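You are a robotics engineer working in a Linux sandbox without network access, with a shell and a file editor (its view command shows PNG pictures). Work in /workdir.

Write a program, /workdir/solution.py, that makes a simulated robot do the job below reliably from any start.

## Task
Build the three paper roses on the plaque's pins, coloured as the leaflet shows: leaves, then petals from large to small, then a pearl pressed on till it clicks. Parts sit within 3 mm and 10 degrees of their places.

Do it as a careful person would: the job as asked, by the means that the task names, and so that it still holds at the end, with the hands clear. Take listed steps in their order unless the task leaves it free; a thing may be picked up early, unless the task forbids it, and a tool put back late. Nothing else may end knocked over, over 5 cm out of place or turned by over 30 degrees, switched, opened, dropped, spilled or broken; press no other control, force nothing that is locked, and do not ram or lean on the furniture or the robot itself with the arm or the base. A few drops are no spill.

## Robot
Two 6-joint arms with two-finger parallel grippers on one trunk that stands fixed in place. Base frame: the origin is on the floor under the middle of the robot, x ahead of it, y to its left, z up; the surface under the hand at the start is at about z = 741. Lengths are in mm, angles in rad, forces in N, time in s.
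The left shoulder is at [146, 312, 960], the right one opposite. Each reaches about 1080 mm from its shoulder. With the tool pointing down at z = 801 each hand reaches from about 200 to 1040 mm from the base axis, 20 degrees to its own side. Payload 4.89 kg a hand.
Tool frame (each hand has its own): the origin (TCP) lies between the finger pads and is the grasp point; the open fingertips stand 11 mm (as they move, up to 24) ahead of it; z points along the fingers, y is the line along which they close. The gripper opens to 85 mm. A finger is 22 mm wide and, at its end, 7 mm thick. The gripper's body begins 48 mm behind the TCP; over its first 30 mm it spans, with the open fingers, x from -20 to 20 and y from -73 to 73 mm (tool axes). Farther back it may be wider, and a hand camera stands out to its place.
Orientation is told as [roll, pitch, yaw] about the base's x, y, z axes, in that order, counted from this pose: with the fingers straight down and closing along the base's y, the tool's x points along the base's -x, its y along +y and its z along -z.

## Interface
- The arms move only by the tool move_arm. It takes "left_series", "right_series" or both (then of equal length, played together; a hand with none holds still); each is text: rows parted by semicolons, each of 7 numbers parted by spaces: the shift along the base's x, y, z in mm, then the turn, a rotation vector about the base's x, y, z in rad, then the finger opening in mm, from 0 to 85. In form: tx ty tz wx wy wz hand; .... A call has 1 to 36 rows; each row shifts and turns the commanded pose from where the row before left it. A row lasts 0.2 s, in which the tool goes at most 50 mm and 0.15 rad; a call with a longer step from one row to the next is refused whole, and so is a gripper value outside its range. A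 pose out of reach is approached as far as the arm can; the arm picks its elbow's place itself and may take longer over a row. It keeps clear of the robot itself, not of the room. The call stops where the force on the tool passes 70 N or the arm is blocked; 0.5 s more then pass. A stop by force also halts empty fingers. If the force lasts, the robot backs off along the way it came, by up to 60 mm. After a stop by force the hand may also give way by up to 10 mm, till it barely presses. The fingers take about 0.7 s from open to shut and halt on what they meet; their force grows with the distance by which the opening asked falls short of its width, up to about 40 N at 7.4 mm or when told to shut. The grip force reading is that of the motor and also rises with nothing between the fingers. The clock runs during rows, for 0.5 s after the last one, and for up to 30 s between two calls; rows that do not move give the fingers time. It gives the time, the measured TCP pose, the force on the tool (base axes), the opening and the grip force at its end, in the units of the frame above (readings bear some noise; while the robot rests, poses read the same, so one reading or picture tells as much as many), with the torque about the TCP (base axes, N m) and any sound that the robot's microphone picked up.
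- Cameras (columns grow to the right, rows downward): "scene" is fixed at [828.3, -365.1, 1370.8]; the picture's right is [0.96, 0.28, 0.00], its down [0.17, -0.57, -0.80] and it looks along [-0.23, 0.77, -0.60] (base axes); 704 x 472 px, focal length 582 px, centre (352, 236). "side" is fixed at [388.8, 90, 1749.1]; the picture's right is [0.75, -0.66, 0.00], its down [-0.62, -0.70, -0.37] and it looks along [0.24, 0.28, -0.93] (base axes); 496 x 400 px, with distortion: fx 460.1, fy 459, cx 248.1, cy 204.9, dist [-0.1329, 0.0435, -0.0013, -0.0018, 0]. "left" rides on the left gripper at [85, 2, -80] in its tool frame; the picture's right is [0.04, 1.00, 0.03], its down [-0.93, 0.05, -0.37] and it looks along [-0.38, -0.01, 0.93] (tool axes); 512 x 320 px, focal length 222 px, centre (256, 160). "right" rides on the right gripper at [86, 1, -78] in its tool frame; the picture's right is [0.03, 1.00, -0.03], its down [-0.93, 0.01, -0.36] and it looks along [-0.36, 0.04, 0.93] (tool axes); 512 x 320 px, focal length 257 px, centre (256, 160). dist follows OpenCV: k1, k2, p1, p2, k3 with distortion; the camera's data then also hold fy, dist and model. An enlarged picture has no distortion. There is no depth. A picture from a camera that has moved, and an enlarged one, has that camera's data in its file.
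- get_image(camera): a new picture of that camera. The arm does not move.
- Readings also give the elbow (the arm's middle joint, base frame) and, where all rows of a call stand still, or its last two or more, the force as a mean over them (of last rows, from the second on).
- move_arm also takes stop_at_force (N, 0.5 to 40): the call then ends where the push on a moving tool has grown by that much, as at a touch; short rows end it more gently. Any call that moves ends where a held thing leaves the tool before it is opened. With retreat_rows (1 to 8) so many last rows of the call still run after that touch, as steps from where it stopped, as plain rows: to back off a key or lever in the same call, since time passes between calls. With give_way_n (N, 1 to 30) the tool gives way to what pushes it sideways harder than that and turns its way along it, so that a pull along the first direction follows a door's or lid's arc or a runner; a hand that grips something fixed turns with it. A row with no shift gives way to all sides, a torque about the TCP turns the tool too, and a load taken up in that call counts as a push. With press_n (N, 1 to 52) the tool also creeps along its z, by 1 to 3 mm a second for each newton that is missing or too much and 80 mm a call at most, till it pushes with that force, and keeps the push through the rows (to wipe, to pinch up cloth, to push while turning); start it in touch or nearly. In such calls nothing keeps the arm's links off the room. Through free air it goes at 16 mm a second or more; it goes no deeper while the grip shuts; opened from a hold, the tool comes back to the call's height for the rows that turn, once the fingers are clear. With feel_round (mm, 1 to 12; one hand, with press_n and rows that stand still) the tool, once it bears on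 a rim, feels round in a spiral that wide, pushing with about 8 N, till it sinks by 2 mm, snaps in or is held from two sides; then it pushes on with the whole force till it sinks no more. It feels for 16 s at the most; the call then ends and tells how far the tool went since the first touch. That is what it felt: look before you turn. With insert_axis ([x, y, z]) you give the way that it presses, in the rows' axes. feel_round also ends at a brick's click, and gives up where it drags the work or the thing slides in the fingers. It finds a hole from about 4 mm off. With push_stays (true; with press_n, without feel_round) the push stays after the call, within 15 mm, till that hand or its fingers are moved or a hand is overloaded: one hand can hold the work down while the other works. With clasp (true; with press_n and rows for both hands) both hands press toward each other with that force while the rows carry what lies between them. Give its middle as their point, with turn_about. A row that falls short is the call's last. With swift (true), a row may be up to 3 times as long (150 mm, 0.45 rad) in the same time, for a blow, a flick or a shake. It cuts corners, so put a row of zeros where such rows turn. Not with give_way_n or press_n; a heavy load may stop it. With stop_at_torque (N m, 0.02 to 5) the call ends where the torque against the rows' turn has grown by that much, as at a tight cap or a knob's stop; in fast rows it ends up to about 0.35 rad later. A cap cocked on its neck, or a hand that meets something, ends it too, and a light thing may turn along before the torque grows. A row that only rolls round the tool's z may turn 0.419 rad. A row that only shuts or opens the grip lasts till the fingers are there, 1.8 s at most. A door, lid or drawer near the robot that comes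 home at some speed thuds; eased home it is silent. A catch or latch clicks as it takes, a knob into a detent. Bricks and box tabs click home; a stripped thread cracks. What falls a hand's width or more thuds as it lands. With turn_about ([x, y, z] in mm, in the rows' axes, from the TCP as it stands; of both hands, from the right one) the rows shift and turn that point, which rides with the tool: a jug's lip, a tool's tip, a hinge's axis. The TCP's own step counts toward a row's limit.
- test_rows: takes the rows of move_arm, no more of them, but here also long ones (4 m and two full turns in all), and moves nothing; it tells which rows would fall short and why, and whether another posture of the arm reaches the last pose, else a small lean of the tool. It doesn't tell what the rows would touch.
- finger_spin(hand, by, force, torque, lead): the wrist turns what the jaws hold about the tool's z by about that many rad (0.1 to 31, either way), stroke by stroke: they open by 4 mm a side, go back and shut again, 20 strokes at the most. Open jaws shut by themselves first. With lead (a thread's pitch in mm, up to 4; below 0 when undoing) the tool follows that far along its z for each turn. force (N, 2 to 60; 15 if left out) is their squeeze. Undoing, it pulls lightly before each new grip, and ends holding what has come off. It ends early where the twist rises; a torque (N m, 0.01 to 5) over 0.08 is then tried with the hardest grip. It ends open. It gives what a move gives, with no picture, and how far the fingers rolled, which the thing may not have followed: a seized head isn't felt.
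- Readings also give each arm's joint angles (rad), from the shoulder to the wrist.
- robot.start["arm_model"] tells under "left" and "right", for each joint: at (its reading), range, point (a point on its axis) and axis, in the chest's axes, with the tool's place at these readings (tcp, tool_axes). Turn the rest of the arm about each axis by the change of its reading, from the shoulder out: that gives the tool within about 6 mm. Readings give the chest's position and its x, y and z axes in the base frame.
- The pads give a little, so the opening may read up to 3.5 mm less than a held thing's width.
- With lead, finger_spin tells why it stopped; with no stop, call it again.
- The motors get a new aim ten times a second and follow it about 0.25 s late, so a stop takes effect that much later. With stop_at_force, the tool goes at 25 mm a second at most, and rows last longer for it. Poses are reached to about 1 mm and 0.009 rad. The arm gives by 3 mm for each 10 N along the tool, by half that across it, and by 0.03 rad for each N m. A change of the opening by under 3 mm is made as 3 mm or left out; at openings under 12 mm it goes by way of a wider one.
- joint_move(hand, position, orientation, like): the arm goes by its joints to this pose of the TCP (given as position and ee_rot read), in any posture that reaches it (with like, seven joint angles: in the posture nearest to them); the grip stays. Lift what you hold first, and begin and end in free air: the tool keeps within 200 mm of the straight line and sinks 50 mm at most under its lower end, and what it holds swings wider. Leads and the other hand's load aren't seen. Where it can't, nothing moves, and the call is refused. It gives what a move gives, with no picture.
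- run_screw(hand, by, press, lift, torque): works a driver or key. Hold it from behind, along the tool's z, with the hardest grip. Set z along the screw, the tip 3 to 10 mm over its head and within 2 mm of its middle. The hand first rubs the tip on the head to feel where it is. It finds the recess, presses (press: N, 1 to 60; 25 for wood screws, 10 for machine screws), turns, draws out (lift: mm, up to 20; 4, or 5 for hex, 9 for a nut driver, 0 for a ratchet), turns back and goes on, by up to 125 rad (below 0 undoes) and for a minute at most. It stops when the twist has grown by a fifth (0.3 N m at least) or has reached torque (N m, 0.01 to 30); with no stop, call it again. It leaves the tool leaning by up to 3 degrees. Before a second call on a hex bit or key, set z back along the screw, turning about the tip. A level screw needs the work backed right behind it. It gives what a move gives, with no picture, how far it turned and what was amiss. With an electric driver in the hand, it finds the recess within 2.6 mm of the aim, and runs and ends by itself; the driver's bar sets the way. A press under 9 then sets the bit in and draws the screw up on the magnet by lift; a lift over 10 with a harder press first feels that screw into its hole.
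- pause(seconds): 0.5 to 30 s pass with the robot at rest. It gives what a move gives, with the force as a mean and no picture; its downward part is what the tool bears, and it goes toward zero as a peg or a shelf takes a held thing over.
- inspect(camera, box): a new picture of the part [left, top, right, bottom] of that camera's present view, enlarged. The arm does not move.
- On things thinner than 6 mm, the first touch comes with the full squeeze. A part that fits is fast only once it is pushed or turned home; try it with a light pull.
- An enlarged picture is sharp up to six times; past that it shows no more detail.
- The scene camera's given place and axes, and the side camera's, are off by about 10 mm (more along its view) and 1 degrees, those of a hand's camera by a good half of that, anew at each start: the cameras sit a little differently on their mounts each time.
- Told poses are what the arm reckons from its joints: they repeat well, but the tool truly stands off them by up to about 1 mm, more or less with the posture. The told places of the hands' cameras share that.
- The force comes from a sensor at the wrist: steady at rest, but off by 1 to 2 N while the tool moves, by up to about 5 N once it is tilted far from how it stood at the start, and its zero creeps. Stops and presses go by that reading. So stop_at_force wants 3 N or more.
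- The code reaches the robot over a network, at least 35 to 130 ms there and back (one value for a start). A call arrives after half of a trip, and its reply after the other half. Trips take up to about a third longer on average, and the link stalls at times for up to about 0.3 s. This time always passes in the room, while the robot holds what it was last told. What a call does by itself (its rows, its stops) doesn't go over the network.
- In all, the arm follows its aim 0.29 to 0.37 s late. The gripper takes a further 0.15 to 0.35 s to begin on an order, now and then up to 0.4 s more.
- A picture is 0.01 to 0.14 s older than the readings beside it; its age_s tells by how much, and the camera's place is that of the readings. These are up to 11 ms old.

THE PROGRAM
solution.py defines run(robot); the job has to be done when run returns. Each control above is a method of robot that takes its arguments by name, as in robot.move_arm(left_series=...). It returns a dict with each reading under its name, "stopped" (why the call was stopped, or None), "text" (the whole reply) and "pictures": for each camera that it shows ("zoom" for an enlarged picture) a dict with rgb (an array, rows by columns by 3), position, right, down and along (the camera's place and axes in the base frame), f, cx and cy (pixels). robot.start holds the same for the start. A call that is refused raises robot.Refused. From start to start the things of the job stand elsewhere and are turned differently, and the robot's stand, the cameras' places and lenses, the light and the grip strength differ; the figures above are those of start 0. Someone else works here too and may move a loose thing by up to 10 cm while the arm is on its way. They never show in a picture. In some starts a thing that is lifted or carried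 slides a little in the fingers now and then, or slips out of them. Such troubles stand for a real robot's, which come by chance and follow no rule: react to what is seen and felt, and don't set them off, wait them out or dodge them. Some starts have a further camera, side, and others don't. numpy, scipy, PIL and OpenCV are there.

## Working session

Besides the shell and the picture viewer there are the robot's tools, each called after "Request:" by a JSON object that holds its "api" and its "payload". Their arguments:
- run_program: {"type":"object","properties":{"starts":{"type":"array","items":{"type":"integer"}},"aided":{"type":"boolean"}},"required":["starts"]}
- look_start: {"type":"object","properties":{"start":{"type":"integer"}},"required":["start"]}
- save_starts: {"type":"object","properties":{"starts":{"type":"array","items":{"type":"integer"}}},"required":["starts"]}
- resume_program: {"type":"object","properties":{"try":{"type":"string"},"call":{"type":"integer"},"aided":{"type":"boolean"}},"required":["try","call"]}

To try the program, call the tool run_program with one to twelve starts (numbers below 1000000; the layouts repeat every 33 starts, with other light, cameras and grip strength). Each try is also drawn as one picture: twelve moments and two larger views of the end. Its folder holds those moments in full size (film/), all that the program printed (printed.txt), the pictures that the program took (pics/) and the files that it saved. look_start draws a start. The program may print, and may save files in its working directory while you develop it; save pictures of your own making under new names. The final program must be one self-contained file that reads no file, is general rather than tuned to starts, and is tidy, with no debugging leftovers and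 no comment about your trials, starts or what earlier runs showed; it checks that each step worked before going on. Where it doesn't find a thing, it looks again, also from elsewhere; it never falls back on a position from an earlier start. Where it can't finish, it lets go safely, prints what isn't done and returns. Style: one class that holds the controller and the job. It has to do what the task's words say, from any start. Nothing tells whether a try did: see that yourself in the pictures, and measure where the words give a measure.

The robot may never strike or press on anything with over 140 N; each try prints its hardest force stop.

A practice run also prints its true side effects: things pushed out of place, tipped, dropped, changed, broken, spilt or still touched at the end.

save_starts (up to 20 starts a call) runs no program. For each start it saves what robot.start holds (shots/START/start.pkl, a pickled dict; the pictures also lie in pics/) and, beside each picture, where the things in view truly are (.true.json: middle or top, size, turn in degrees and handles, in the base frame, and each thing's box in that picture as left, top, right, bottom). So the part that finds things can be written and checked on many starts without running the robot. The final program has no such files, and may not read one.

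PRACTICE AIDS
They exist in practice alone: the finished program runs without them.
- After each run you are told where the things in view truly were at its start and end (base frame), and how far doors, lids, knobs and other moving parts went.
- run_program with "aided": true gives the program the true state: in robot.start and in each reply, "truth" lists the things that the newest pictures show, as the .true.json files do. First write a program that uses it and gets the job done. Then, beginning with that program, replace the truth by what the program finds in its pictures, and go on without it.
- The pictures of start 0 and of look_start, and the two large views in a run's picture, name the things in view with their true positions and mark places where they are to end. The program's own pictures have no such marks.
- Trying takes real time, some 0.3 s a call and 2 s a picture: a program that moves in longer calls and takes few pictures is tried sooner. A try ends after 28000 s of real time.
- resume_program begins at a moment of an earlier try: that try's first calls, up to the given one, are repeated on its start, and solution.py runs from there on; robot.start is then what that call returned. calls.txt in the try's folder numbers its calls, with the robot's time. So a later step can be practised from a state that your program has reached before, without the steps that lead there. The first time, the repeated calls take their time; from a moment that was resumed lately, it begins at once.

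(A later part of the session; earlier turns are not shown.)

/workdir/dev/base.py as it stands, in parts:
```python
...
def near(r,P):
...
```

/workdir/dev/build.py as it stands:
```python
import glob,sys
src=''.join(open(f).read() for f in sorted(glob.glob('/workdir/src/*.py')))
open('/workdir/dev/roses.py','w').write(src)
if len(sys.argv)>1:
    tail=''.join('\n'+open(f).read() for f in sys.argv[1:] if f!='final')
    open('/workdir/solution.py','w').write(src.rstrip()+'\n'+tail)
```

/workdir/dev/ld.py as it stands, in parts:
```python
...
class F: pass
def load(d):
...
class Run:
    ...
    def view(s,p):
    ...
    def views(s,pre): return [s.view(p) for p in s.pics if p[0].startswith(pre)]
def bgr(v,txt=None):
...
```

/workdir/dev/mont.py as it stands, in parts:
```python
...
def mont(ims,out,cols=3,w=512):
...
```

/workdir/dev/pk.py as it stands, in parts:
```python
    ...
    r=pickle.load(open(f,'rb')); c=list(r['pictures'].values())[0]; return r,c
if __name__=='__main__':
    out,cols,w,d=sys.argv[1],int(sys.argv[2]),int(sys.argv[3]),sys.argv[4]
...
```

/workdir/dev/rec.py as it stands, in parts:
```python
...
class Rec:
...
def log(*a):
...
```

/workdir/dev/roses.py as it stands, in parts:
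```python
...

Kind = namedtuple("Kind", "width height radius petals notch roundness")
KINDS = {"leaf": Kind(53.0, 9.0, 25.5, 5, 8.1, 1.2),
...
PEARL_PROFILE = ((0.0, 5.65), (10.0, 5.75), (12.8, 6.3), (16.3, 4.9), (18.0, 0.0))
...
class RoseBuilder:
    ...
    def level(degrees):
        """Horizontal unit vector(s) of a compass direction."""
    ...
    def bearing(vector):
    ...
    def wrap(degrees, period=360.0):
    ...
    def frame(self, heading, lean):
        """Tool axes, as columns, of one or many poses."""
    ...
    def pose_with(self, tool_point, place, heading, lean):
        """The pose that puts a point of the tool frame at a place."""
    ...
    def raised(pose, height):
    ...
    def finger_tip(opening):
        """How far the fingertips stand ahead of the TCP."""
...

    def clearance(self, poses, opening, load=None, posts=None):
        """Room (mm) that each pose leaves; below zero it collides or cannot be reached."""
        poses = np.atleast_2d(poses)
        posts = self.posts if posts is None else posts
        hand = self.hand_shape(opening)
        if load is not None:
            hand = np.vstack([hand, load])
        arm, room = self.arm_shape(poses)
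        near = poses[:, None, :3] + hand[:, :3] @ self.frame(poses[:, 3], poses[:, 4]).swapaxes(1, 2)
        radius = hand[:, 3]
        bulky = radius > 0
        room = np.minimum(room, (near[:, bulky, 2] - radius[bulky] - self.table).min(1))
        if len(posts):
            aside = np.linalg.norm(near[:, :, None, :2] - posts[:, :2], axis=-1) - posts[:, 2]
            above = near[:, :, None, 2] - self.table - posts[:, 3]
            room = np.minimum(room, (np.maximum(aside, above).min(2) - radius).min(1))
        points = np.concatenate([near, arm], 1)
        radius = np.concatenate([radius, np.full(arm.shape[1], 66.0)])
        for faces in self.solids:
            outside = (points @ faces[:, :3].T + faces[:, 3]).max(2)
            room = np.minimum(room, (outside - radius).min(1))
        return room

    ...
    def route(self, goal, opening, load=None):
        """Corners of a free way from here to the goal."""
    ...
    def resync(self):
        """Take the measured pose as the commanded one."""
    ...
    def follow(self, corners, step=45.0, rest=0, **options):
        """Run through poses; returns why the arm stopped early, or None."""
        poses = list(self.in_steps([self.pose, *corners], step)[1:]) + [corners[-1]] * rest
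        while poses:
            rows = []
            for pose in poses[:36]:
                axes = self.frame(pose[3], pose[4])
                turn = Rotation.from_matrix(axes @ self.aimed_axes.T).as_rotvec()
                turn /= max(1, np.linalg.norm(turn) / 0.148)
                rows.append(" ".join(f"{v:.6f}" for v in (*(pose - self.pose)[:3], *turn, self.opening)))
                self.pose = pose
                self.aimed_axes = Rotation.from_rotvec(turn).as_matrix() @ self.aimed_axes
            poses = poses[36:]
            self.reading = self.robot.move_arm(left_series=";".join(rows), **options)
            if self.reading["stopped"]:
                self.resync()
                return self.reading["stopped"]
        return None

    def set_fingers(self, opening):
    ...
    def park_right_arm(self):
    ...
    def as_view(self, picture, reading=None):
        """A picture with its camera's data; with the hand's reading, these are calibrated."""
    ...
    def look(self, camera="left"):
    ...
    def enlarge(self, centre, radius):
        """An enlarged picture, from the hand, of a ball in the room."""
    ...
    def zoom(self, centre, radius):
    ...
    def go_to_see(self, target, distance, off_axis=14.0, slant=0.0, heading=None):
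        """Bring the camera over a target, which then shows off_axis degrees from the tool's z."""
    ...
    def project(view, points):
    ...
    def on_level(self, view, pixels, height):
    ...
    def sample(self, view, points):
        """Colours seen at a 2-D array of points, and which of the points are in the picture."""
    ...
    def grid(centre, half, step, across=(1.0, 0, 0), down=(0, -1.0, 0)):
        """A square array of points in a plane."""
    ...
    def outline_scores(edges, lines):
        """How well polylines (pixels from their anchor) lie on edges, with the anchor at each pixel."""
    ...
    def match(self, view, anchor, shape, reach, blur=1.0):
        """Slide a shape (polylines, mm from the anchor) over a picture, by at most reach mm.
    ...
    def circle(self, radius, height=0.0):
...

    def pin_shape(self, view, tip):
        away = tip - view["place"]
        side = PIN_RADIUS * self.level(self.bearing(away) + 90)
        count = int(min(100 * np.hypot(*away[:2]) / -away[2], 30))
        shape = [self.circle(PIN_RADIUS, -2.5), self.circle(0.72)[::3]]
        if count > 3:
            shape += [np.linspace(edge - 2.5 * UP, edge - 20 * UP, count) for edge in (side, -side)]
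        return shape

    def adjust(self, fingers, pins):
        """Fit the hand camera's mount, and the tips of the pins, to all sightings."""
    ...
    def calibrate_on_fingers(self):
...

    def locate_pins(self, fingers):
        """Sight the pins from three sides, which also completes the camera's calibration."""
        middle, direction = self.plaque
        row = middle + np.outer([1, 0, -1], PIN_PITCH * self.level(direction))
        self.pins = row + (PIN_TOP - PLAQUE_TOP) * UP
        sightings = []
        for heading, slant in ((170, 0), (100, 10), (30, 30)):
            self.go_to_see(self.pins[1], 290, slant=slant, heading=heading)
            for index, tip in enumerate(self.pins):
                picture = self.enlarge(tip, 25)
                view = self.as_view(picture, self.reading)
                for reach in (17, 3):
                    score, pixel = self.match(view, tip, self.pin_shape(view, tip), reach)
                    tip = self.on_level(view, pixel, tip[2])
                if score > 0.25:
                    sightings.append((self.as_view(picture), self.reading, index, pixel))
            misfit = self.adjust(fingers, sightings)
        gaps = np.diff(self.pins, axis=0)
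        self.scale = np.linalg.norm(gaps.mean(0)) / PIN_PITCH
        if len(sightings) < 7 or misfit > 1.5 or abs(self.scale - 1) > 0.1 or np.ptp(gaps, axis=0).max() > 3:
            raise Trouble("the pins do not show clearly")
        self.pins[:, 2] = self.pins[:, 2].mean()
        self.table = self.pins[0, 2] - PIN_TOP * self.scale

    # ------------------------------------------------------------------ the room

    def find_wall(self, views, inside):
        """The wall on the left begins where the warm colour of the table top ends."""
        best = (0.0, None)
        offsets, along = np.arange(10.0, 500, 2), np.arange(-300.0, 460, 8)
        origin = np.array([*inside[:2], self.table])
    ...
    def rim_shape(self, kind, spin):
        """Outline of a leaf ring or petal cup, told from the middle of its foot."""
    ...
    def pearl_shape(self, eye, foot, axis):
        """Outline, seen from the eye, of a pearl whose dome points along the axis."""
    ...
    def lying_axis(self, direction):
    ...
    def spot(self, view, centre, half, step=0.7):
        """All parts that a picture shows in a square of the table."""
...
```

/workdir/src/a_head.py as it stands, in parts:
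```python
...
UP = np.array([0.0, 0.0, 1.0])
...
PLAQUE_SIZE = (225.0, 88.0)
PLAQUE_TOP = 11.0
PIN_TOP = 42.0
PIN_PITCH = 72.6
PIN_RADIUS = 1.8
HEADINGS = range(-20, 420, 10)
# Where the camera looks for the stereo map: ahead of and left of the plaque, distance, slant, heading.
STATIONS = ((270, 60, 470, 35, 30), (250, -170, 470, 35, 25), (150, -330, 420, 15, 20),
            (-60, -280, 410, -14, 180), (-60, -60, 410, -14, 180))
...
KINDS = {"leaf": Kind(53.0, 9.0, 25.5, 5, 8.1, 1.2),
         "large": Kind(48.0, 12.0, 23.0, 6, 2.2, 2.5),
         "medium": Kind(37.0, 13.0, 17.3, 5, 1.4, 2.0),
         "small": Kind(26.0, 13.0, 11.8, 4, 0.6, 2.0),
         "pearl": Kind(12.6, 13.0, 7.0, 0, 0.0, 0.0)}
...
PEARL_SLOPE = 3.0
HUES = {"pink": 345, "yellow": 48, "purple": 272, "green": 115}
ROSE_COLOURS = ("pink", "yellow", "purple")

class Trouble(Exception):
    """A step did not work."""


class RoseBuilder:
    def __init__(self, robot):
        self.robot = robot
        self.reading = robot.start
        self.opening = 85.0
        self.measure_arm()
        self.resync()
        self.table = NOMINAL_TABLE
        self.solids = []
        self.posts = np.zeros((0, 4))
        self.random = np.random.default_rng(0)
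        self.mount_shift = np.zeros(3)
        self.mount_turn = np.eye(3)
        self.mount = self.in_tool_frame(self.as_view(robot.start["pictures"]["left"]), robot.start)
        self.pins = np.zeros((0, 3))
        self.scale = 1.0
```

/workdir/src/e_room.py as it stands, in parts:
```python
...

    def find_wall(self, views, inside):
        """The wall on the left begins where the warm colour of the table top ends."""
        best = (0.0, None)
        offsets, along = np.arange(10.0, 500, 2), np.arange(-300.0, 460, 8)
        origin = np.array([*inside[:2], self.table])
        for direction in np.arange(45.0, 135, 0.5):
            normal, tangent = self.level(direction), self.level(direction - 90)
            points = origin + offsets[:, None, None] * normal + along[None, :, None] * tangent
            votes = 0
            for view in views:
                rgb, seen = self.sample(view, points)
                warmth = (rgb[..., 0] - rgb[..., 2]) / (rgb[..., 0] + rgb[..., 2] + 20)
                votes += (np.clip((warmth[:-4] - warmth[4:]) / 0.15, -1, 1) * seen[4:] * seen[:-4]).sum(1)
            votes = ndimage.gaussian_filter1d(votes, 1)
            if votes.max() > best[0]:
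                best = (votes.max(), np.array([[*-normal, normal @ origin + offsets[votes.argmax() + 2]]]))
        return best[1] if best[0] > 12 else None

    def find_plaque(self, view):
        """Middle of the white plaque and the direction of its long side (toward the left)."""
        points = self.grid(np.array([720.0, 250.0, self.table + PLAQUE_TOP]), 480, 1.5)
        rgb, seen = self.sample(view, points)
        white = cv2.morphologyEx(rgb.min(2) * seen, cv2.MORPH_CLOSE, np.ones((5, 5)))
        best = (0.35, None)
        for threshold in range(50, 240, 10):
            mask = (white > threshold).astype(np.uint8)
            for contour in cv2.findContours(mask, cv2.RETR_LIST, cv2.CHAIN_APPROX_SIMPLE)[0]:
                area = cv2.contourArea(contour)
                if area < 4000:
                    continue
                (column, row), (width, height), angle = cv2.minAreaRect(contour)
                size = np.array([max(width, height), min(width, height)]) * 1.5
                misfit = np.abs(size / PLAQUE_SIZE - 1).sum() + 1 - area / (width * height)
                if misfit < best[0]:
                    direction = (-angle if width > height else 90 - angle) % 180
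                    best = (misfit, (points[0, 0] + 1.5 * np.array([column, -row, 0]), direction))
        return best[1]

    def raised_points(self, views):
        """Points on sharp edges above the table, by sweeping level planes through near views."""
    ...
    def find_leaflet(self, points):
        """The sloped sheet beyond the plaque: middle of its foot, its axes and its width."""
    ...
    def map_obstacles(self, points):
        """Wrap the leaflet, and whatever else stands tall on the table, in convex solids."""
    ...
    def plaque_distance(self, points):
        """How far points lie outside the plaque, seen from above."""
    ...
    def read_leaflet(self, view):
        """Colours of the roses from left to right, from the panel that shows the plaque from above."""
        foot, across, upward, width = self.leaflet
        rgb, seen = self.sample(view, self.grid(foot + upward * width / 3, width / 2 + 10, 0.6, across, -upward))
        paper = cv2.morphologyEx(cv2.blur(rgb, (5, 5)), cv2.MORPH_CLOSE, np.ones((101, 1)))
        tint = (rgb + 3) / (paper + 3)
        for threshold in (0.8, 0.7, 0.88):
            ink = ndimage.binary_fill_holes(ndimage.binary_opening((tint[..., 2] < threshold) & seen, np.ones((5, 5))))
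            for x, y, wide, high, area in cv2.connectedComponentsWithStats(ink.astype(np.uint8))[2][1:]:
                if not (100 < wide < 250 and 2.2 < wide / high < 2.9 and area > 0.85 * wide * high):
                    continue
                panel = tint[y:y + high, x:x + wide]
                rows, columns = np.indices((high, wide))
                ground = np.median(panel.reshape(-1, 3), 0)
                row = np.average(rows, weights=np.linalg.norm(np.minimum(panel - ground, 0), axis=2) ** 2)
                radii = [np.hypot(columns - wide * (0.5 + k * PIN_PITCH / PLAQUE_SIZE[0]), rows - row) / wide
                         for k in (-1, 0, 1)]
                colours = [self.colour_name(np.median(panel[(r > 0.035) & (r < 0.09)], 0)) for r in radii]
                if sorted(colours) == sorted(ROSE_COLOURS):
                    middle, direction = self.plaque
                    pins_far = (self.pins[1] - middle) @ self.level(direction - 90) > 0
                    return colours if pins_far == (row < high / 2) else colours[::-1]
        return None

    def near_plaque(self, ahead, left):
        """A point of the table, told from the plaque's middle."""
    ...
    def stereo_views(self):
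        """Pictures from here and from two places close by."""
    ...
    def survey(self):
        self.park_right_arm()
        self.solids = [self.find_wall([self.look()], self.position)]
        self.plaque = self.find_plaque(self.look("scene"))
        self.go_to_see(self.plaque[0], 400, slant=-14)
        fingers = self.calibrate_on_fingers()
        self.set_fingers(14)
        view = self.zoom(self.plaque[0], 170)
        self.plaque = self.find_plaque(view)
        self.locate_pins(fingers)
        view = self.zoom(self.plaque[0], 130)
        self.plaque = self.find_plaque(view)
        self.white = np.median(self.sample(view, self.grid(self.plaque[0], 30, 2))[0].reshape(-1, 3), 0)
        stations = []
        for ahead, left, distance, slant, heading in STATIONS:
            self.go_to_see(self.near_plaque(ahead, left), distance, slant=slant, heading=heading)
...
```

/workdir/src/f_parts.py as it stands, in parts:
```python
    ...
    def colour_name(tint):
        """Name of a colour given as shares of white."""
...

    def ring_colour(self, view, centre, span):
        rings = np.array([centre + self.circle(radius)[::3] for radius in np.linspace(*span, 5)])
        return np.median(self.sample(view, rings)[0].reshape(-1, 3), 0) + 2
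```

```bash
cd /workdir && for s in 3 5 7 9 10 17 19; do cat runs/019_start$s/log.txt | tr -s ' '; done; python3 - <<'E'
import sys; sys.path.insert(0,'/workdir/dev')
from ld import *
ims=[]
for s in (12,20,22,24,30):
    R=Run(f'/workdir/runs/019_start{s}'); ims.append(bgr(R.view(R.pics[-1])))
mont(ims,'/tmp/m1.png',3,512)
E
```

```text
mount [ 5.75 0.71 -12.94] [-0.16 -0.59 0.47] table 733.81 scale 1.04 ['pink', 'yellow', 'purple'] white [229.88 236.04 222.33]
truth [233.0, 91.0, 44.0] [734.0, 778.0] plaque [-1.52 -2.07] pins [ 9.68 75.46 9.72 -0.18 9.82 -75.63] 777.51
mount [ 5.19 -0.71 -8.89] [-0.33 0.34 -0.06] table 735.56 scale 1.0 ['pink', 'yellow', 'purple'] white [234.16 218.93 193.53]
truth [223.0, 87.0, 42.0] [736.0, 778.0] plaque [-1.03 -0.02] pins [ 8.12 72.42 8.56 -0.09 9.07 -72.36] 777.43
mount [ 0.04 -3.32 -4.01] [ 0.07 -0.46 0.07] table 740.12 scale 0.99 ['pink', 'yellow', 'purple'] white [254.64 229.9 225.8 ]
truth [223.0, 87.0, 42.0] [739.0, 781.0] plaque [-1. 0.75] pins [ 9.02 72.35 8.6 0.3 8.16 -71.63] 781.76
mount [ 3.06 -1.12 0.61] [ 0.09 0.12 -0.26] table 745.72 scale 1.05 ['pink', 'yellow', 'purple'] white [211.95 211. 201.09]
truth [235.0, 92.0, 44.0] [745.0, 789.0] plaque [-0.59 0.3 ] pins [ 8.82 76.49 9.26 0.19 9.84 -75.82] 789.78
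mount [2.58 1.99 3.14] [0.07 0.13 0.22] table 739.49 scale 1.01 ['pink', 'yellow', 'purple'] white [245.64 233.81 200.38]
truth [226.0, 88.0, 42.0] [738.0, 781.0] plaque [-0.29 -0.36] pins [ 9.88 72.62 9.65 -0.38 9.25 -73.4 ] 781.73
mount [2.29 0.76 7.42] [ 0.26 -0.03 -0.56] table 730.27 scale 0.99 ['pink', 'yellow', 'purple'] white [226.59 232.53 213.44]
truth [223.0, 87.0, 42.0] [730.0, 772.0] plaque [ 0.42 -0.62] pins [ 9.75 72.18 9.78 0. 9.81 -72.09] 772.01
mount [ 1.54 1.27 -8.12] [-0.22 -0.67 -0.4 ] table 736.63 scale 1.01 ['pink', 'yellow', 'purple'] white [254.61 254.55 245.64]
truth [226.0, 88.0, 42.0] [736.0, 778.0] plaque [ 0.31 -0.23] pins [ 1.042e+01 7.302e+01 9.870e+00 -1.000e-02 9.390e+00 -7.312e+01] 778.91
```

View /tmp/m1.png

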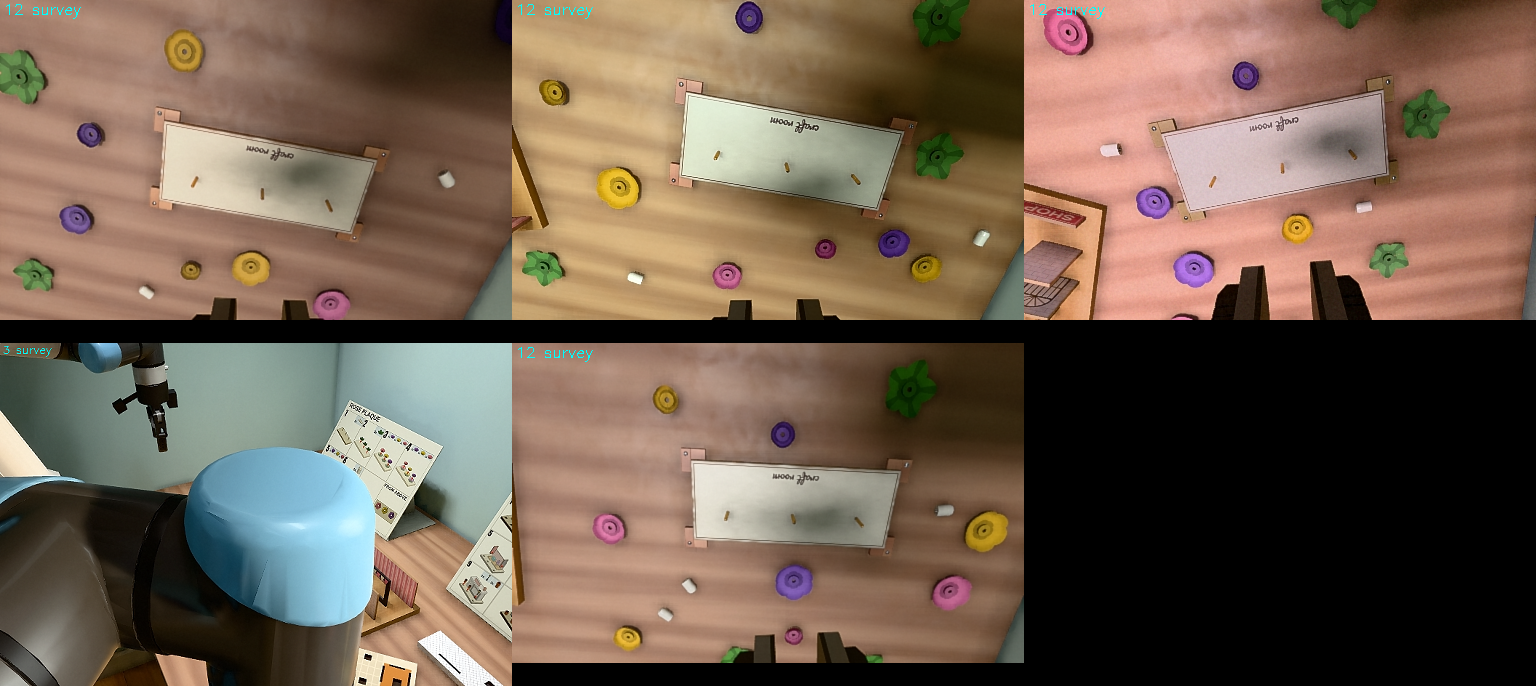

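```bash
cd /workdir && cat > dev/ed.py <<'E'
import re,glob
def find(name):
    for p in sorted(glob.glob('/workdir/src/*.py')):
        s=open(p).read(); m=re.search(r'(    @\w+\n)?    def %s\(.*?\n\n(?=    def |    @|    # ---|\Z|\n)'%name,s,re.S)
        if m: return p,s,m
    raise KeyError(name)
def put(name,text):
    p,s,m=find(name); open(p,'w').write(s[:m.start()]+(text.strip('\n')+'\n\n' if text.strip() else '')+s[m.end():])
def sub(a,b):
    hits=[p for p in sorted(glob.glob('/workdir/src/*.py')) for _ in range(open(p).read().count(a))]
    assert len(hits)==1,(len(hits),a)
    s=open(hits[0]).read(); open(hits[0],'w').write(s.replace(a,b))
if __name__=='__main__':
    import sys
    for n in sys.argv[1:]: print(find(n)[2].group(0),end='')
E
python3 - <<'E'
import sys; sys.path.insert(0,'/workdir/dev')
from ed import *
put('find_plaque','''
    def find_plaque(self, view):
        """Middle of the plaque and the direction of its long side: paler than the table on all sides."""
        best = (0.06, None)
        long, short = np.round(np.array(PLAQUE_SIZE) / 4).astype(int)
        for direction in range(56, 125, 2):
            points = self.grid(np.array([720.0, 280.0, self.table + PLAQUE_TOP]), 440, 2,
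                               self.level(direction), self.level(direction - 90))
            warmth, seen = self.warmth(view, points)
            sides = []
            for axis, half, band in ((0, short, (2 * long - 9, 5)), (1, long, (7, 2 * short - 9))):
                strip = cv2.blur(warmth * seen, band)
                sides += [np.roll(strip, way * (half + min(band) // 2 + 1), axis)
                          - np.roll(strip, way * (half - min(band) // 2 - 1), axis) for way in (-1, 1)]
            scores = (np.prod(np.maximum(sides, 0), 0) * np.maximum(np.min(sides, 0), 0)) ** 0.2 * seen
            scores *= cv2.blur(self.sample(view, points)[0][..., 2], (2 * long, 2 * short)) > 70
            if scores.max() > best[0]:
                best = (scores.max(), (points.reshape(-1, 3)[scores.argmax()], direction))
        self.dbg = best[0]
        return best[1]
''')
sub('''                rgb, seen = self.sample(view, points)
                warmth = (rgb[..., 0] - rgb[..., 2]) / (rgb[..., 0] + rgb[..., 2] + 20)
''','''                warmth, seen = self.warmth(view, points)
''')
sub('''    def find_wall(''','''    def warmth(self, view, points):
        """How much redder than blue the points look, which shadows hardly change."""
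        rgb, seen = self.sample(view, points)
        return (rgb[..., 0] - rgb[..., 2]) / (rgb[..., 0] + rgb[..., 2] + 20), seen

    def find_wall(''')
E
python3 dev/build.py; cat > /tmp/t8.py <<'E'
import sys; sys.path.insert(0,'/workdir/dev')
from ld import *
def f(b,v,c=None):
    p=b.find_plaque(v)
    return 'None' if p is None else '%d,%d,%d:%.2f'%(*(p[0][:2]-(0 if c is None else c)),p[1],b.dbg)
for s in (3,5,7,9,10,17,19,12,20,22,30):
    R=Run(f'/workdir/runs/019_start{s}'); b=R.b; pl=[t for t in R.T.values() if 'plaque' in t['name']]; c=np.array(pl[0]['centre'][:2]) if pl else None
    print(s,[f(b,R.view(R.pics[i]),c) for i in (0,1,6)],pl and pl[0]['yaw']+180)
for s in (4,13,21,24,28,29,33,37,38,39):
    r=F(); r.start=pickle.load(open(f'/workdir/shots/{s}/start.pkl','rb')); b=RoseBuilder(r); t=time.time()
    print(s,[f(b,b.as_view(r.start['pictures'][k])) for k in('left','scene','right')],round(time.time()-t))
E
python3 /tmp/t8.py
```

```text
3 ['-11,8,92:0.28', '9,-11,92:0.34', '-3,-1,92:0.34'] 91.0
5 ['-3,3,80:0.14', '7,-2,80:0.19', '3,0,82:0.16'] 79.0
7 ['-9,7,90:0.26', '-9,-11,90:0.24', '-5,5,90:0.27'] 90.0
9 ['7,-1,82:0.17', '6,24,82:0.22', '5,-1,82:0.18'] 82.0
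10 ['10,9,86:0.11', '2,41,80:0.20', '4,0,82:0.25'] 81.0
17 ['-1,1,76:0.16', '-4,-33,76:0.13', '2,0,76:0.18'] 77.0
19 ['-27,-4,74:0.14', '21,-14,74:0.23', '-4,-2,76:0.18'] 77.0
12 ['10,-10,80:0.11', '-23,-10,82:0.14', '5,-6,82:0.13'] 81.0
20 ['-2,5,78:0.18', '6,-20,80:0.22', '-1,4,80:0.23'] 79.0
22 ['-5,-10,96:0.15', '-8,0,98:0.17', '-7,-9,98:0.15'] 97.0
30 ['-4,96,82:0.12', '-7,-17,84:0.09', '-5,4,84:0.11'] 84.0
4 ['749,309,84:0.17', '745,296,86:0.17', '736,304,90:0.13'] 3
13 ['727,485,98:0.08', '756,358,84:0.14', '744,361,84:0.16'] 3
21 ['689,236,80:0.21', '677,235,82:0.19', '983,28,82:0.11'] 3
24 ['581,480,104:0.08', '609,432,102:0.10', '834,-104,88:0.06'] 3
28 ['786,228,78:0.13', '781,235,84:0.26', '785,254,84:0.25'] 3
29 ['769,285,68:0.10', '769,310,78:0.31', '784,303,78:0.28'] 3
33 ['563,315,88:0.17', '561,337,88:0.23', '898,141,74:0.08'] 3
37 ['773,303,112:0.11', '756,313,86:0.26', '734,291,88:0.16'] 3
38 ['720,158,80:0.15', '735,149,80:0.22', '724,139,78:0.09'] 3
39 ['687,262,82:0.16', '685,280,86:0.35', '737,221,124:0.08'] 2
```

```bash
cd /workdir && cat > /tmp/t9.py <<'E'
import sys; sys.path.insert(0,'/workdir/dev')
from ld import *
rows=[]
for s in (3,5,7,9,10,17,19):
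    R=Run(f'/workdir/runs/019_start{s}'); b=R.b; b.__dict__.update(pickle.load(open(R.d+'/state.pkl','rb')))
    T=[t for t in R.T.values() if any(k in t['name'] for k in('leaf r','petal','pearl'))]
    for v in R.views('tile'):
        c=b.on_level(v,[256,160],b.table)
        for sc,n,p,i,o in b.spot(v,c,170):
            t=min(T,key=lambda t:np.linalg.norm(p[:2]-t['centre'][:2])); d=np.linalg.norm(p[:2]-t['centre'][:2])
            lab='ok' if d<4 and t['name'].startswith(n) else ('near' if d<t['size'][0]/2+KINDS[n].radius else 'fp')
            rows.append((s,lab,n,sc,d,i,o,b.white,b.plaque_distance(p),t['name'].split()[0]))
pickle.dump(rows,open('/tmp/rows.pkl','wb'))
hsv=lambda c:cv2.cvtColor(np.float32([[c]]),cv2.COLOR_RGB2HSV)[0,0]
for n in KINDS:
    for lab in('ok','near','fp'):
        a=np.array([r[3] for r in rows if r[1]==lab and r[2]==n]); print(n,lab,len(a),np.percentile(a,[0,5,50,95,100]) if len(a) else '')
    print('   err',np.percentile([r[4] for r in rows if r[1]=='ok' and r[2]==n],[50,100]))
    H=np.array([hsv(r[5]/r[7]) for r in rows if r[1]=='ok' and r[2]==n])
    if n=='pearl': print('   sat',np.percentile(H[:,1],[0,50,100]),'val',np.percentile(H[:,2],[0,50,100]))
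    else:
        for k,h in HUES.items():
            m=abs((H[:,0]-h+180)%360-180)<33
            if m.any(): print('   ',k,m.sum(),np.percentile((H[m,0]-h+180)%360-180,[0,50,100]),np.percentile(H[m,1],[0,50,100]))
w=lambda c:(c[0]-c[2])/(c[0]+c[2]+20)
for lab in('ok','fp'): print(lab,np.percentile([w(r[6])-w(r[5]) for r in rows if r[1]==lab and r[2]=='pearl'],[0,5,50,95,100]))
print([(r[0],r[2],round(float(r[3]),2),round(r[8])) for r in rows if r[1]=='fp' and (r[2]!='pearl' or w(r[6])-w(r[5])>0.08)][:40])
E
python3 /tmp/t9.py
```

```text
leaf ok 29 [0.3  0.35 0.47 0.56 0.56]
leaf near 0 
leaf fp 0 
   err [0.8  3.79]
    green 29 [-25.42  -0.82   9.13] [0.34 0.46 0.9 ]
large ok 42 [0.25 0.29 0.39 0.51 0.56]
large near 23 [0.25 0.25 0.27 0.3  0.34]
large fp 0 
   err [1.18 2.57]
    pink 15 [-15.23  -6.39   2.35] [0.37 0.45 0.7 ]
    yellow 14 [-11.97   3.14   7.66] [0.6  0.83 0.97]
    purple 13 [-9.04 -4.85  8.31] [0.39 0.55 0.76]
medium ok 35 [0.25 0.29 0.46 0.53 0.58]
medium near 147 [0.25 0.25 0.32 0.4  0.43]
medium fp 3 [0.26 0.26 0.27 0.27 0.27]
   err [1.4  3.33]
    pink 9 [-14.85  -6.23   3.18] [0.41 0.52 0.68]
    yellow 13 [-9.35  1.87  4.8 ] [0.57 0.83 0.96]
    purple 13 [-7.73 -3.34 11.38] [0.38 0.58 0.72]
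small ok 36 [0.28 0.38 0.51 0.6  0.63]
small near 179 [0.25 0.26 0.32 0.68 0.74]
small fp 6 [0.26 0.26 0.26 0.28 0.29]
   err [1.04 3.55]
    pink 12 [-10.97  -5.46   3.22] [0.39 0.48 0.75]
    yellow 11 [-11.93   2.25   3.94] [0.7  0.83 0.94]
    purple 13 [-4.88 -2.28 16.92] [0.35 0.55 0.81]
pearl ok 44 [0.26 0.38 0.6  0.69 0.71]
pearl near 441 [0.25 0.25 0.29 0.64 0.76]
pearl fp 388 [0.25 0.25 0.31 0.42 0.54]
   err [1.12 3.82]
   sat [0.01 0.03 0.21] val [0.51 0.99 1.14]
ok [0.11 0.13 0.22 0.38 0.51]
fp [-0.26 -0.11  0.    0.1   0.31]
[(3, 'pearl', 0.3, -4), (3, 'medium', 0.26, 99), (5, 'pearl', 0.34, -9), (5, 'small', 0.26, 102), (5, 'pearl', 0.34, -9), (5, 'pearl', 0.37, -10), (7, 'pearl', 0.4, -5), (7, 'pearl', 0.44, -7), (7, 'pearl', 0.29, -6), (7, 'pearl', 0.43, -7), (7, 'pearl', 0.33, -7), (7, 'medium', 0.27, 15), (7, 'pearl', 0.41, -5), (7, 'pearl', 0.29, -4), (9, 'pearl', 0.31, -10), (9, 'pearl', 0.32, -9), (9, 'pearl', 0.32, -7), (10, 'pearl', 0.32, -8), (10, 'pearl', 0.33, -8), (10, 'pearl', 0.35, -8), (10, 'pearl', 0.33, 317), (10, 'small', 0.26, 137), (10, 'pearl', 0.34, -6), (10, 'small', 0.26, 25), (10, 'pearl', 0.3, -7), (17, 'pearl', 0.28, -10), (17, 'pearl', 0.31, -8), (17, 'pearl', 0.35, -7), (17, 'pearl', 0.31, -6), (17, 'pearl', 0.34, -6), (17, 'pearl', 0.28, -7), (19, 'small', 0.26, 79), (19, 'small', 0.26, 100), (19, 'pearl', 0.36, -6), (19, 'medium', 0.27, 31), (19, 'small', 0.29, 28), (19, 'pearl', 0.34, -6), (19, 'pearl', 0.3, -5), (19, 'pearl', 0.29, -5)]
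```

```bash
cd /workdir && cat > /tmp/t10.py <<'E'
import sys; sys.path.insert(0,'/workdir/dev')
from ld import *
import roses
data={k:[] for k in KINDS}; PE=[]
for s in (3,5,7,9,10,17,19):
    R=Run(f'/workdir/runs/019_start{s}'); b=R.b; b.__dict__.update(pickle.load(open(R.d+'/state.pkl','rb')))
    T=[t for t in R.T.values() if any(k in t['name'] for k in('leaf r','petal'))]
    print(s,round(b.scale,3),sorted({tuple(t['size']) for t in T}))
    for v in R.views('tile'):
        for t in T:
            c=np.array([*t['centre'][:2],b.table]); px=b.project(v,c)
            if 60<px[0]<452 and 60<px[1]<260:
                x,y=px.astype(int); w={**v,'rgb':v['rgb'][y-60:y+60,x-60:x+60],'centre':v['centre']-[x-60,y-60],'edges':{}}
                data[t['name'].split()[0]].append((b,w,c))
    PE+=[(b,v) for v in R.views('pearl')]
for n in list(KINDS)[:4]:
    K=KINDS[n]
    def ev(K):
        KINDS[n]=K
        return np.mean([max(b.match(v,c,b.rim_shape(n,360/K.petals*k/8),4,1.3)[0] for k in range(8)) for b,v,c in data[n][:16]])
    best=ev(K); print(n,best)
    for it in range(3):
        for f,d in(('radius',.25),('notch',.4),('roundness',.3)):
            for sg in(-1,1):
                K2=K._replace(**{f:getattr(K,f)+sg*d}); e=ev(K2)
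                if e>best: best,K=e,K2
    print('  ',best,K)
ims=[]; fits=[]
for b,v in PE:
    c=b.on_level(v,[256,160],b.table+6); c[2]=b.table
    rs=[(*b.match(v,c,b.pearl_shape(v['place'],c,b.lying_axis(a)),8,2.0),a) for a in range(0,360,5)]
    sc,px,a=max(rs,key=lambda r:r[0]); opp=max(r[0] for r in rs if abs(b.wrap(r[2]-a))>90); c=b.on_level(v,px,b.table); fits.append((b,v,c,a))
    im=bgr(v['rgb']); 
    for p in b.project(v,c+b.pearl_shape(v['place'],c,b.lying_axis(a))[0])[::2]: cv2.circle(im,tuple(np.round(p).astype(int)),1,(255,0,0),-1)
    im=im[70:250,166:346].copy(); cv2.putText(im,'%.2f %.2f'%(sc,opp),(3,14),0,0.5,(0,0,0),1); ims.append(im)
mont(ims,'/tmp/m1.png',7,240)
def ev(P):
    roses.PEARL_PROFILE=P; return np.mean([b.match(v,c,b.pearl_shape(v['place'],c,b.lying_axis(a)),3,1.5)[0] for b,v,c,a in fits[::2]])
P=np.array(PEARL_PROFILE); best=ev(P); print(best)
for it in range(3):
    for i,j in [(0,1),(1,0),(1,1),(2,0),(2,1),(3,0),(3,1),(4,0)]:
        for sg in(-1,1):
            Q=P.copy(); Q[i,j]+=sg*(0.3 if j==0 else 0.1); e=ev(Q)
            if e>best: best,P=e,Q
print(best,P.tolist())
E
python3 /tmp/t10.py
```

```text
3 1.041 [(28.0, 26.0, 13.0), (40.0, 38.0, 13.0), (52.0, 49.0, 12.0), (56.0, 54.0, 10.0)]
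5 0.997 [(27.0, 25.0, 13.0), (38.0, 36.0, 12.0), (49.0, 47.0, 12.0), (54.0, 51.0, 9.0)]
7 0.992 [(27.0, 25.0, 13.0), (38.0, 36.0, 12.0), (49.0, 47.0, 12.0), (54.0, 51.0, 9.0)]
9 1.049 [(28.0, 27.0, 14.0), (40.0, 38.0, 13.0), (52.0, 49.0, 13.0), (57.0, 54.0, 10.0)]
10 1.006 [(27.0, 26.0, 13.0), (38.0, 37.0, 13.0), (50.0, 48.0, 12.0), (55.0, 52.0, 9.0)]
17 0.994 [(27.0, 25.0, 13.0), (38.0, 36.0, 12.0), (49.0, 47.0, 12.0), (54.0, 51.0, 9.0)]
19 1.006 [(27.0, 26.0, 13.0), (38.0, 37.0, 13.0), (50.0, 48.0, 12.0), (55.0, 52.0, 9.0)]
leaf 0.41771293
   0.5321054 Kind(width=53.0, height=9.0, radius=25.75, petals=5, notch=7.299999999999999, roundness=1.5)
large 0.4657052
   0.68675685 Kind(width=48.0, height=12.0, radius=23.75, petals=6, notch=1.8000000000000003, roundness=2.8)
medium 0.50254226
   0.70126235 Kind(width=37.0, height=13.0, radius=18.05, petals=5, notch=0.9999999999999999, roundness=2.3)
small 0.57917714
   0.74537015 Kind(width=26.0, height=13.0, radius=12.3, petals=4, notch=-0.20000000000000007, roundness=1.6999999999999997)
0.5480116
0.6516006 [[0.0, 5.65], [10.0, 5.75], [13.700000000000003, 6.1000000000000005], [16.900000000000002, 4.700000000000001], [18.6, 0.0]]
```

View /tmp/m1.png

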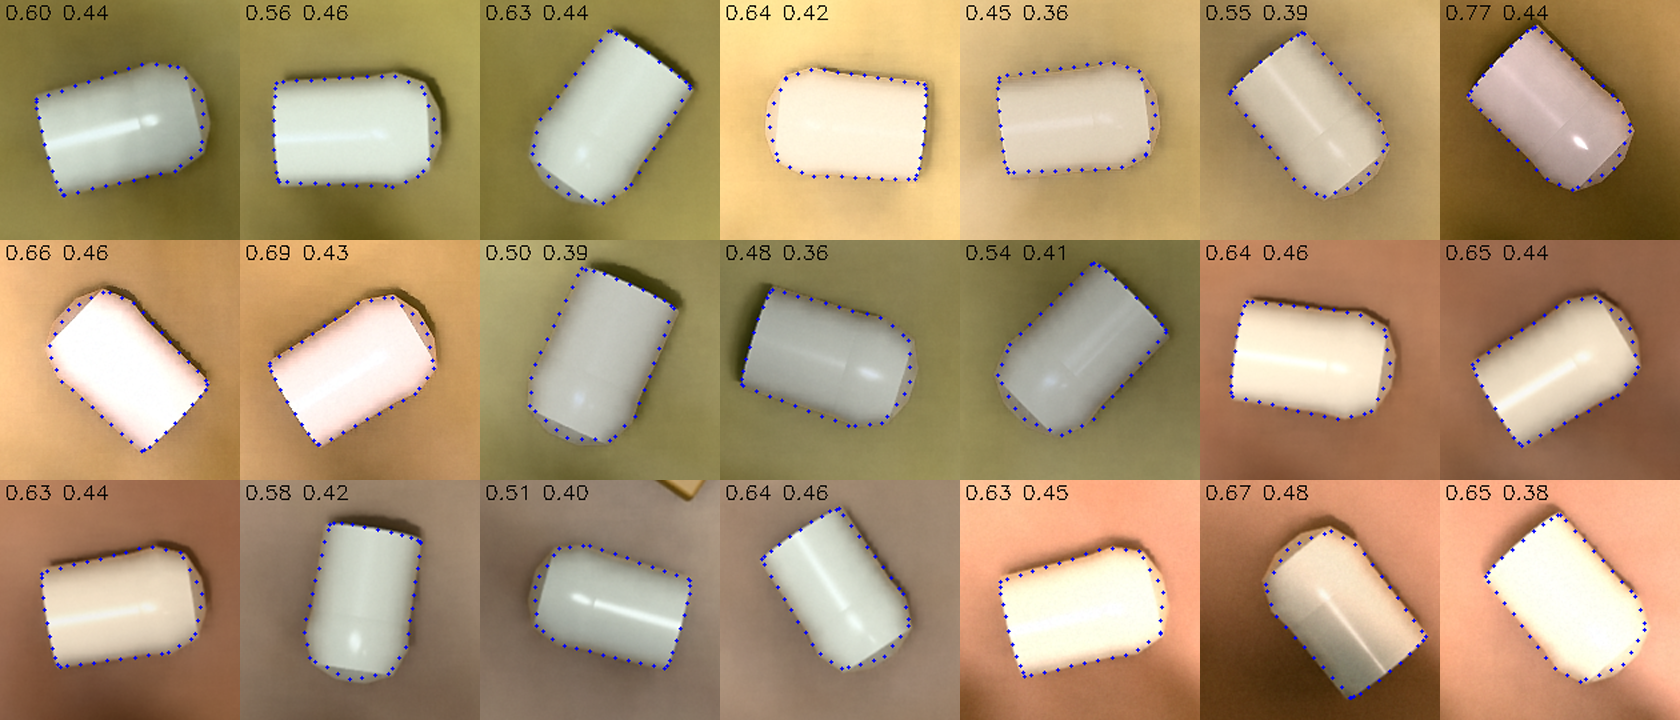

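```bash
cd /workdir && python3 - <<'E'
import sys; sys.path.insert(0,'/workdir/dev')
from ed import *
p='/workdir/src/a_head.py'; s=open(p).read()
a=s.index('Kind = '); b=s.index('HUES =')
s=s[:a]+'''# Parts in the order of building: width to grip, height, and the outline's radius, petals and notches.
Kind = namedtuple("Kind", "width height radius petals notch roundness")
KINDS = {"leaf": Kind(53.0, 9.0, 25.8, 5, 7.3, 1.5),
         "large": Kind(48.0, 12.0, 23.8, 6, 1.8, 2.8),
         "medium": Kind(37.0, 13.0, 18.1, 5, 1.0, 2.3),
         "small": Kind(26.0, 13.0, 12.4, 4, 0.1, 2.0),
         "pearl": Kind(12.6, 13.0, 7.0, 0, 0.0, 0.0)}
HUB_RADIUS = 6.4
HUB_HEIGHT = 5.85
HOLE_RADIUS = 2.3
PEARL_LENGTH = 18.6
PEARL_PROFILE = ((0.0, 5.65), (10.0, 5.75), (13.7, 6.1), (16.9, 4.7), (18.6, 0.0))
PEARL_BEAD = 12.5
PEARL_SLOPE = 3.5
'''+s[b:]
s=s.replace('"pink": 345, "yellow": 48, "purple": 272','"pink": 340, "yellow": 49, "purple": 270')
s=s.replace('''        self.posts = np.zeros((0, 4))
''','''        self.plaque = None
        self.parts = []
        self.built = [0, 0, 0]
        self.heard = ""
''')
s=s.replace('''

class RoseBuilder:''','''

class RoseBuilder:''')
open(p,'w').write(s)
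sub('''    def clearance(self, poses, opening, load=None, posts=None):''','''    def posts(self, without=None):
        """Upright cylinders (x, y, radius, top) around the loose parts, the pins and the roses."""
        posts = [(*part["place"][:2], max(KINDS[part["kind"]].width, 19) * self.scale / 2 + 2,
                  part["place"][2] + (20 if part["kind"] == "pearl" else 14))
                 for part in self.parts if part is not without]
        for pin, count in zip(self.pins, self.built):
            posts.append((*pin[:2], 3, pin[2]))
            for layer, kind in enumerate(list(KINDS.values())[:count]):
                posts.append((*pin[:2], kind.width * self.scale / 2 + 1,
                              self.seat(layer) + (kind.height if kind.petals else PEARL_LENGTH + 2)))
        return np.array(posts).reshape(-1, 4)

    def seat(self, layer):
        """Height at which the foot of a rose's layer rests."""
        return self.table + self.scale * (PLAQUE_TOP + layer * HUB_HEIGHT)

    def clearance(self, poses, opening, load=None, posts=None):''')
sub("posts = self.posts if posts is None else posts","posts = self.posts() if posts is None else posts")
sub('''            above = near[:, :, None, 2] - self.table - posts[:, 3]
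            room = np.minimum(room, (np.maximum(aside, above).min(2) - radius).min(1))
''','''            above = near[:, :, None, 2] - posts[:, 3]
            room = np.minimum(room, (np.maximum(aside, above).min(2) - radius).min(1))
        if self.plaque:
            aside = self.plaque_distance(near, with_blocks=True) - 2
            room = np.minimum(room, (np.maximum(aside, near[..., 2] - self.seat(0)) - radius).min(1))
''')
put('plaque_distance','''
    def plaque_distance(self, points, with_blocks=False):
        """How far points lie outside the plaque, or also its corner blocks, seen from above."""
        middle, direction = self.plaque
        beyond = abs((points - middle) @ self.level([direction, direction - 90]).T)
        beyond -= self.scale * np.array(PLAQUE_SIZE) / 2
        return np.minimum(beyond.max(-1), abs(beyond + 3).max(-1) - 15 if with_blocks else np.inf)
''')
sub('''        self.dbg = best[0]
        return best[1]
''','''        return best
''')
sub('''"""Middle of the plaque and the direction of its long side: paler than the table on all sides."""''',
    '''"""The plaque is paler than the table on all sides: (score, (middle, direction of its length))."""''')
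put('locate_pins','''
    def locate_pins(self, fingers):
        """Sight the pins from three sides, which also completes the camera's calibration."""
        middle, direction = self.plaque
        row = middle + np.outer([1, 0, -1], PIN_PITCH * self.level(direction))
        self.pins = row + (PIN_TOP - PLAQUE_TOP) * UP
        sightings = []
        for heading, slant in ((170, 0), (100, 12), (30, 30)):
            self.go_to_see(self.pins[1], 290, slant=slant, heading=heading)
            for index, tip in enumerate(self.pins):
                picture = self.enlarge(tip, 28)
                view = self.as_view(picture, self.reading)
                if not slant:
                    points = self.grid(tip, 20, 0.5, self.level(direction), self.level(direction - 90))
                    brass = ndimage.gaussian_laplace(self.sample(view, points)[0] @ [-1, -1, 2], 3)
                    tip = points.reshape(-1, 3)[brass.argmax()]
                for reach in (12, 3):
                    score, pixel = self.match(view, tip, self.pin_shape(view, tip), reach)
                    tip = self.on_level(view, pixel, tip[2])
                if score > 0.25:
                    sightings.append((self.as_view(picture), self.reading, index, pixel))
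            misfit = self.adjust(fingers, sightings)
        gaps = np.diff(self.pins, axis=0)
        scale = np.linalg.norm(gaps.mean(0)) / PIN_PITCH
        if len(sightings) < 8 or misfit > 1.5 or abs(scale - 1) > 0.1 or np.ptp(gaps, axis=0).max() > 3:
            raise Trouble("the pins do not show clearly")
        self.scale = scale
        self.pins[:, 2] = self.pins[:, 2].mean()
        self.table = self.pins[0, 2] - PIN_TOP * scale
''')
put('pin_shape','''
    def pin_shape(self, view, tip, length=20.0):
        away = tip - view["place"]
        side = PIN_RADIUS * self.level(self.bearing(away) + 90)
        count = int(min(5 * length * np.hypot(*away[:2]) / -away[2], 30))
        shape = [self.circle(PIN_RADIUS, -2.5), self.circle(0.72)[::3]]
        if count > 3:
            shape += [np.linspace(edge - 2.5 * UP, edge - length * UP, count) for edge in (side, -side)]
        return [self.scale * line for line in shape]
''')
put('survey','''
    def insist(self, step, times):
        """Repeat a step, which is told the number of the attempt, until it works."""
        for attempt in range(times):
            try:
                return step(attempt)
            except Trouble as trouble:
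                if attempt == times - 1:
                    raise
                print(f"again: {trouble}")

    def locate_wall(self, attempt):
        view = self.look(("left", "right", "scene")[attempt])
        self.solids = [self.find_wall([view], self.position)]

    def locate_plaque(self, attempt):
        """Find the plaque from afar, then from above, and calibrate the hand's camera on the way."""
        self.plaque, self.pins = None, np.zeros((0, 3))
        finds = sorted((self.find_plaque(self.look(camera)) for camera in ("left", "scene")), key=lambda f: -f[0])
        guess = finds[attempt % 2][1]
        target = np.array([550.0 + 80 * attempt, 0, self.table]) if guess is None else guess[0]
        wall = self.solids[0][0]
        if guess is None:
            target -= wall[:3] * (wall @ [*target, 1] - 330)
        self.go_to_see(target, 400, slant=-14, heading=180 - 30 * attempt)
        fingers = self.calibrate_on_fingers()
        self.set_fingers(14)
        self.plaque = self.find_plaque(self.zoom(target, 220))[1]
        if self.plaque is None:
            raise Trouble("the plaque does not show")
        self.locate_pins(fingers)
        view = self.zoom(self.plaque[0], 150)
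        middle, _ = self.find_plaque(view)[1] or self.plaque
        direction = self.bearing(self.pins[0] - self.pins[2])
        ahead = self.level(direction - 90)
        middle = self.pins[1] - ahead * np.sign((self.pins[1] - middle) @ ahead) * PIN_OFFSET * self.scale
        self.plaque = (np.array([*middle[:2], self.seat(0)]), direction)
        self.white = self.ring_colour(view, self.plaque[0], (15, 35))

    def map_room(self, attempt):
        stations = []
        for ahead, left, distance, slant, heading in STATIONS:
            self.go_to_see(self.near_plaque(ahead + 30 * attempt, left), distance, slant=slant, heading=heading)
            stations.append(self.stereo_views())
        points = np.vstack([self.raised_points(views) for views in stations])
        self.leaflet = self.find_leaflet(points)
        wall = self.find_wall([views[0] for views in stations], self.plaque[0])
        self.solids = [wall, *self.map_obstacles(points)]

    def learn_colours(self, attempt):
        foot, across, upward, width = self.leaflet
        sideways, up = ((0.3, 0.17), (0.3, 0.2), (0, 0.2), (-0.3, 0.2), (0.25, 0.5), (-0.25, 0.5))[attempt]
        panel = foot + width * (sideways * across + up * upward)
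        self.go_to_see(panel, 380, slant=45 if attempt else 35, heading=20)
        self.colours = self.read_leaflet(self.zoom(panel, 0.2 * width))

    def survey(self):
        self.park_right_arm()
        self.insist(self.locate_wall, 3)
        self.insist(self.locate_plaque, 4)
        self.insist(self.map_room, 2)
        self.search()
        self.insist(self.learn_colours, 6)
''')
sub('''        return best[1] if best[0] > 12 else None
''','''        if best[0] < 12:
            raise Trouble("the table's edge at the wall does not show")
        return best[1]
''')
sub('''colours[::-1]
        return None
''','''colours[::-1]
        raise Trouble("the leaflet's view from above cannot be read")
''')
sub("PIN_RADIUS = 1.8\n","PIN_OFFSET = 9.4\nPIN_RADIUS = 1.8\n")
sub("PIN_TOP = 42.0\n","PIN_TOP = 42.3\n")
sub('''            if self.reading["stopped"]:
''','''            self.heard += self.reading["text"]
            if self.reading["stopped"]:
''')
put('travel','''
    def travel(self, goal, load=None, step=45.0):
        """Go to a pose by a free way."""
        for _ in range(4):
            stop = self.follow(self.route(goal, self.gap(), load)[1:], step, rest=1)
            if load is not None:
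                self.check_grip()
            if not stop and np.linalg.norm(self.position - goal[:3]) < 6:
                return
            if not stop:
                self.resync()
            elif "held thing" not in stop:
                break
        raise Trouble(stop or "the arm did not arrive")

    def gap(self):
        return max(self.opening, self.reading["left_opening"])

    def check_grip(self):
        if self.reading["left_opening"] < self.least_gap:
            raise Trouble("the part is not in the fingers")

    def where(self, tool_point):
        return self.position + self.axes @ tool_point

    def settle(self, tool_point, place, tolerance):
        """Bring a point of the tool closely to a place; slight turns shift the joints' coarse steps."""
        turn = self.pose[3:]
        for attempt in range(10):
            error = place - self.where(tool_point)
            if np.linalg.norm(error * [1, 1, 0.4]) < tolerance * (1 + attempt / 10):
                return
            error *= 1 if np.linalg.norm(error) > 1 else 0.7
            self.follow([np.r_[self.pose[:3] + error, turn + self.random.uniform(-0.3, 0.3, 2)]], 12, rest=1)

    def lower(self, tool_point, height, force=3.5, step=2.0):
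        """Sink until a point of the tool is at a height; tells whether a touch came first."""
        for _ in range(3):
            way = height - self.where(tool_point)[2]
            stop = self.follow([self.raised(self.pose, way)], step, stop_at_force=force) if way < 0 else None
            if not stop or "held thing" not in stop:
                return bool(stop)
        return False

    def rise(self, height, step=15.0):
        goal = self.raised(self.pose, height)
        if self.follow([goal], step):
            self.follow([goal], step)
''')
put('spot','''
    def ring_colour(self, view, centre, span):
        rings = np.array([centre + self.circle(radius)[::3] for radius in np.linspace(*span, 5)])
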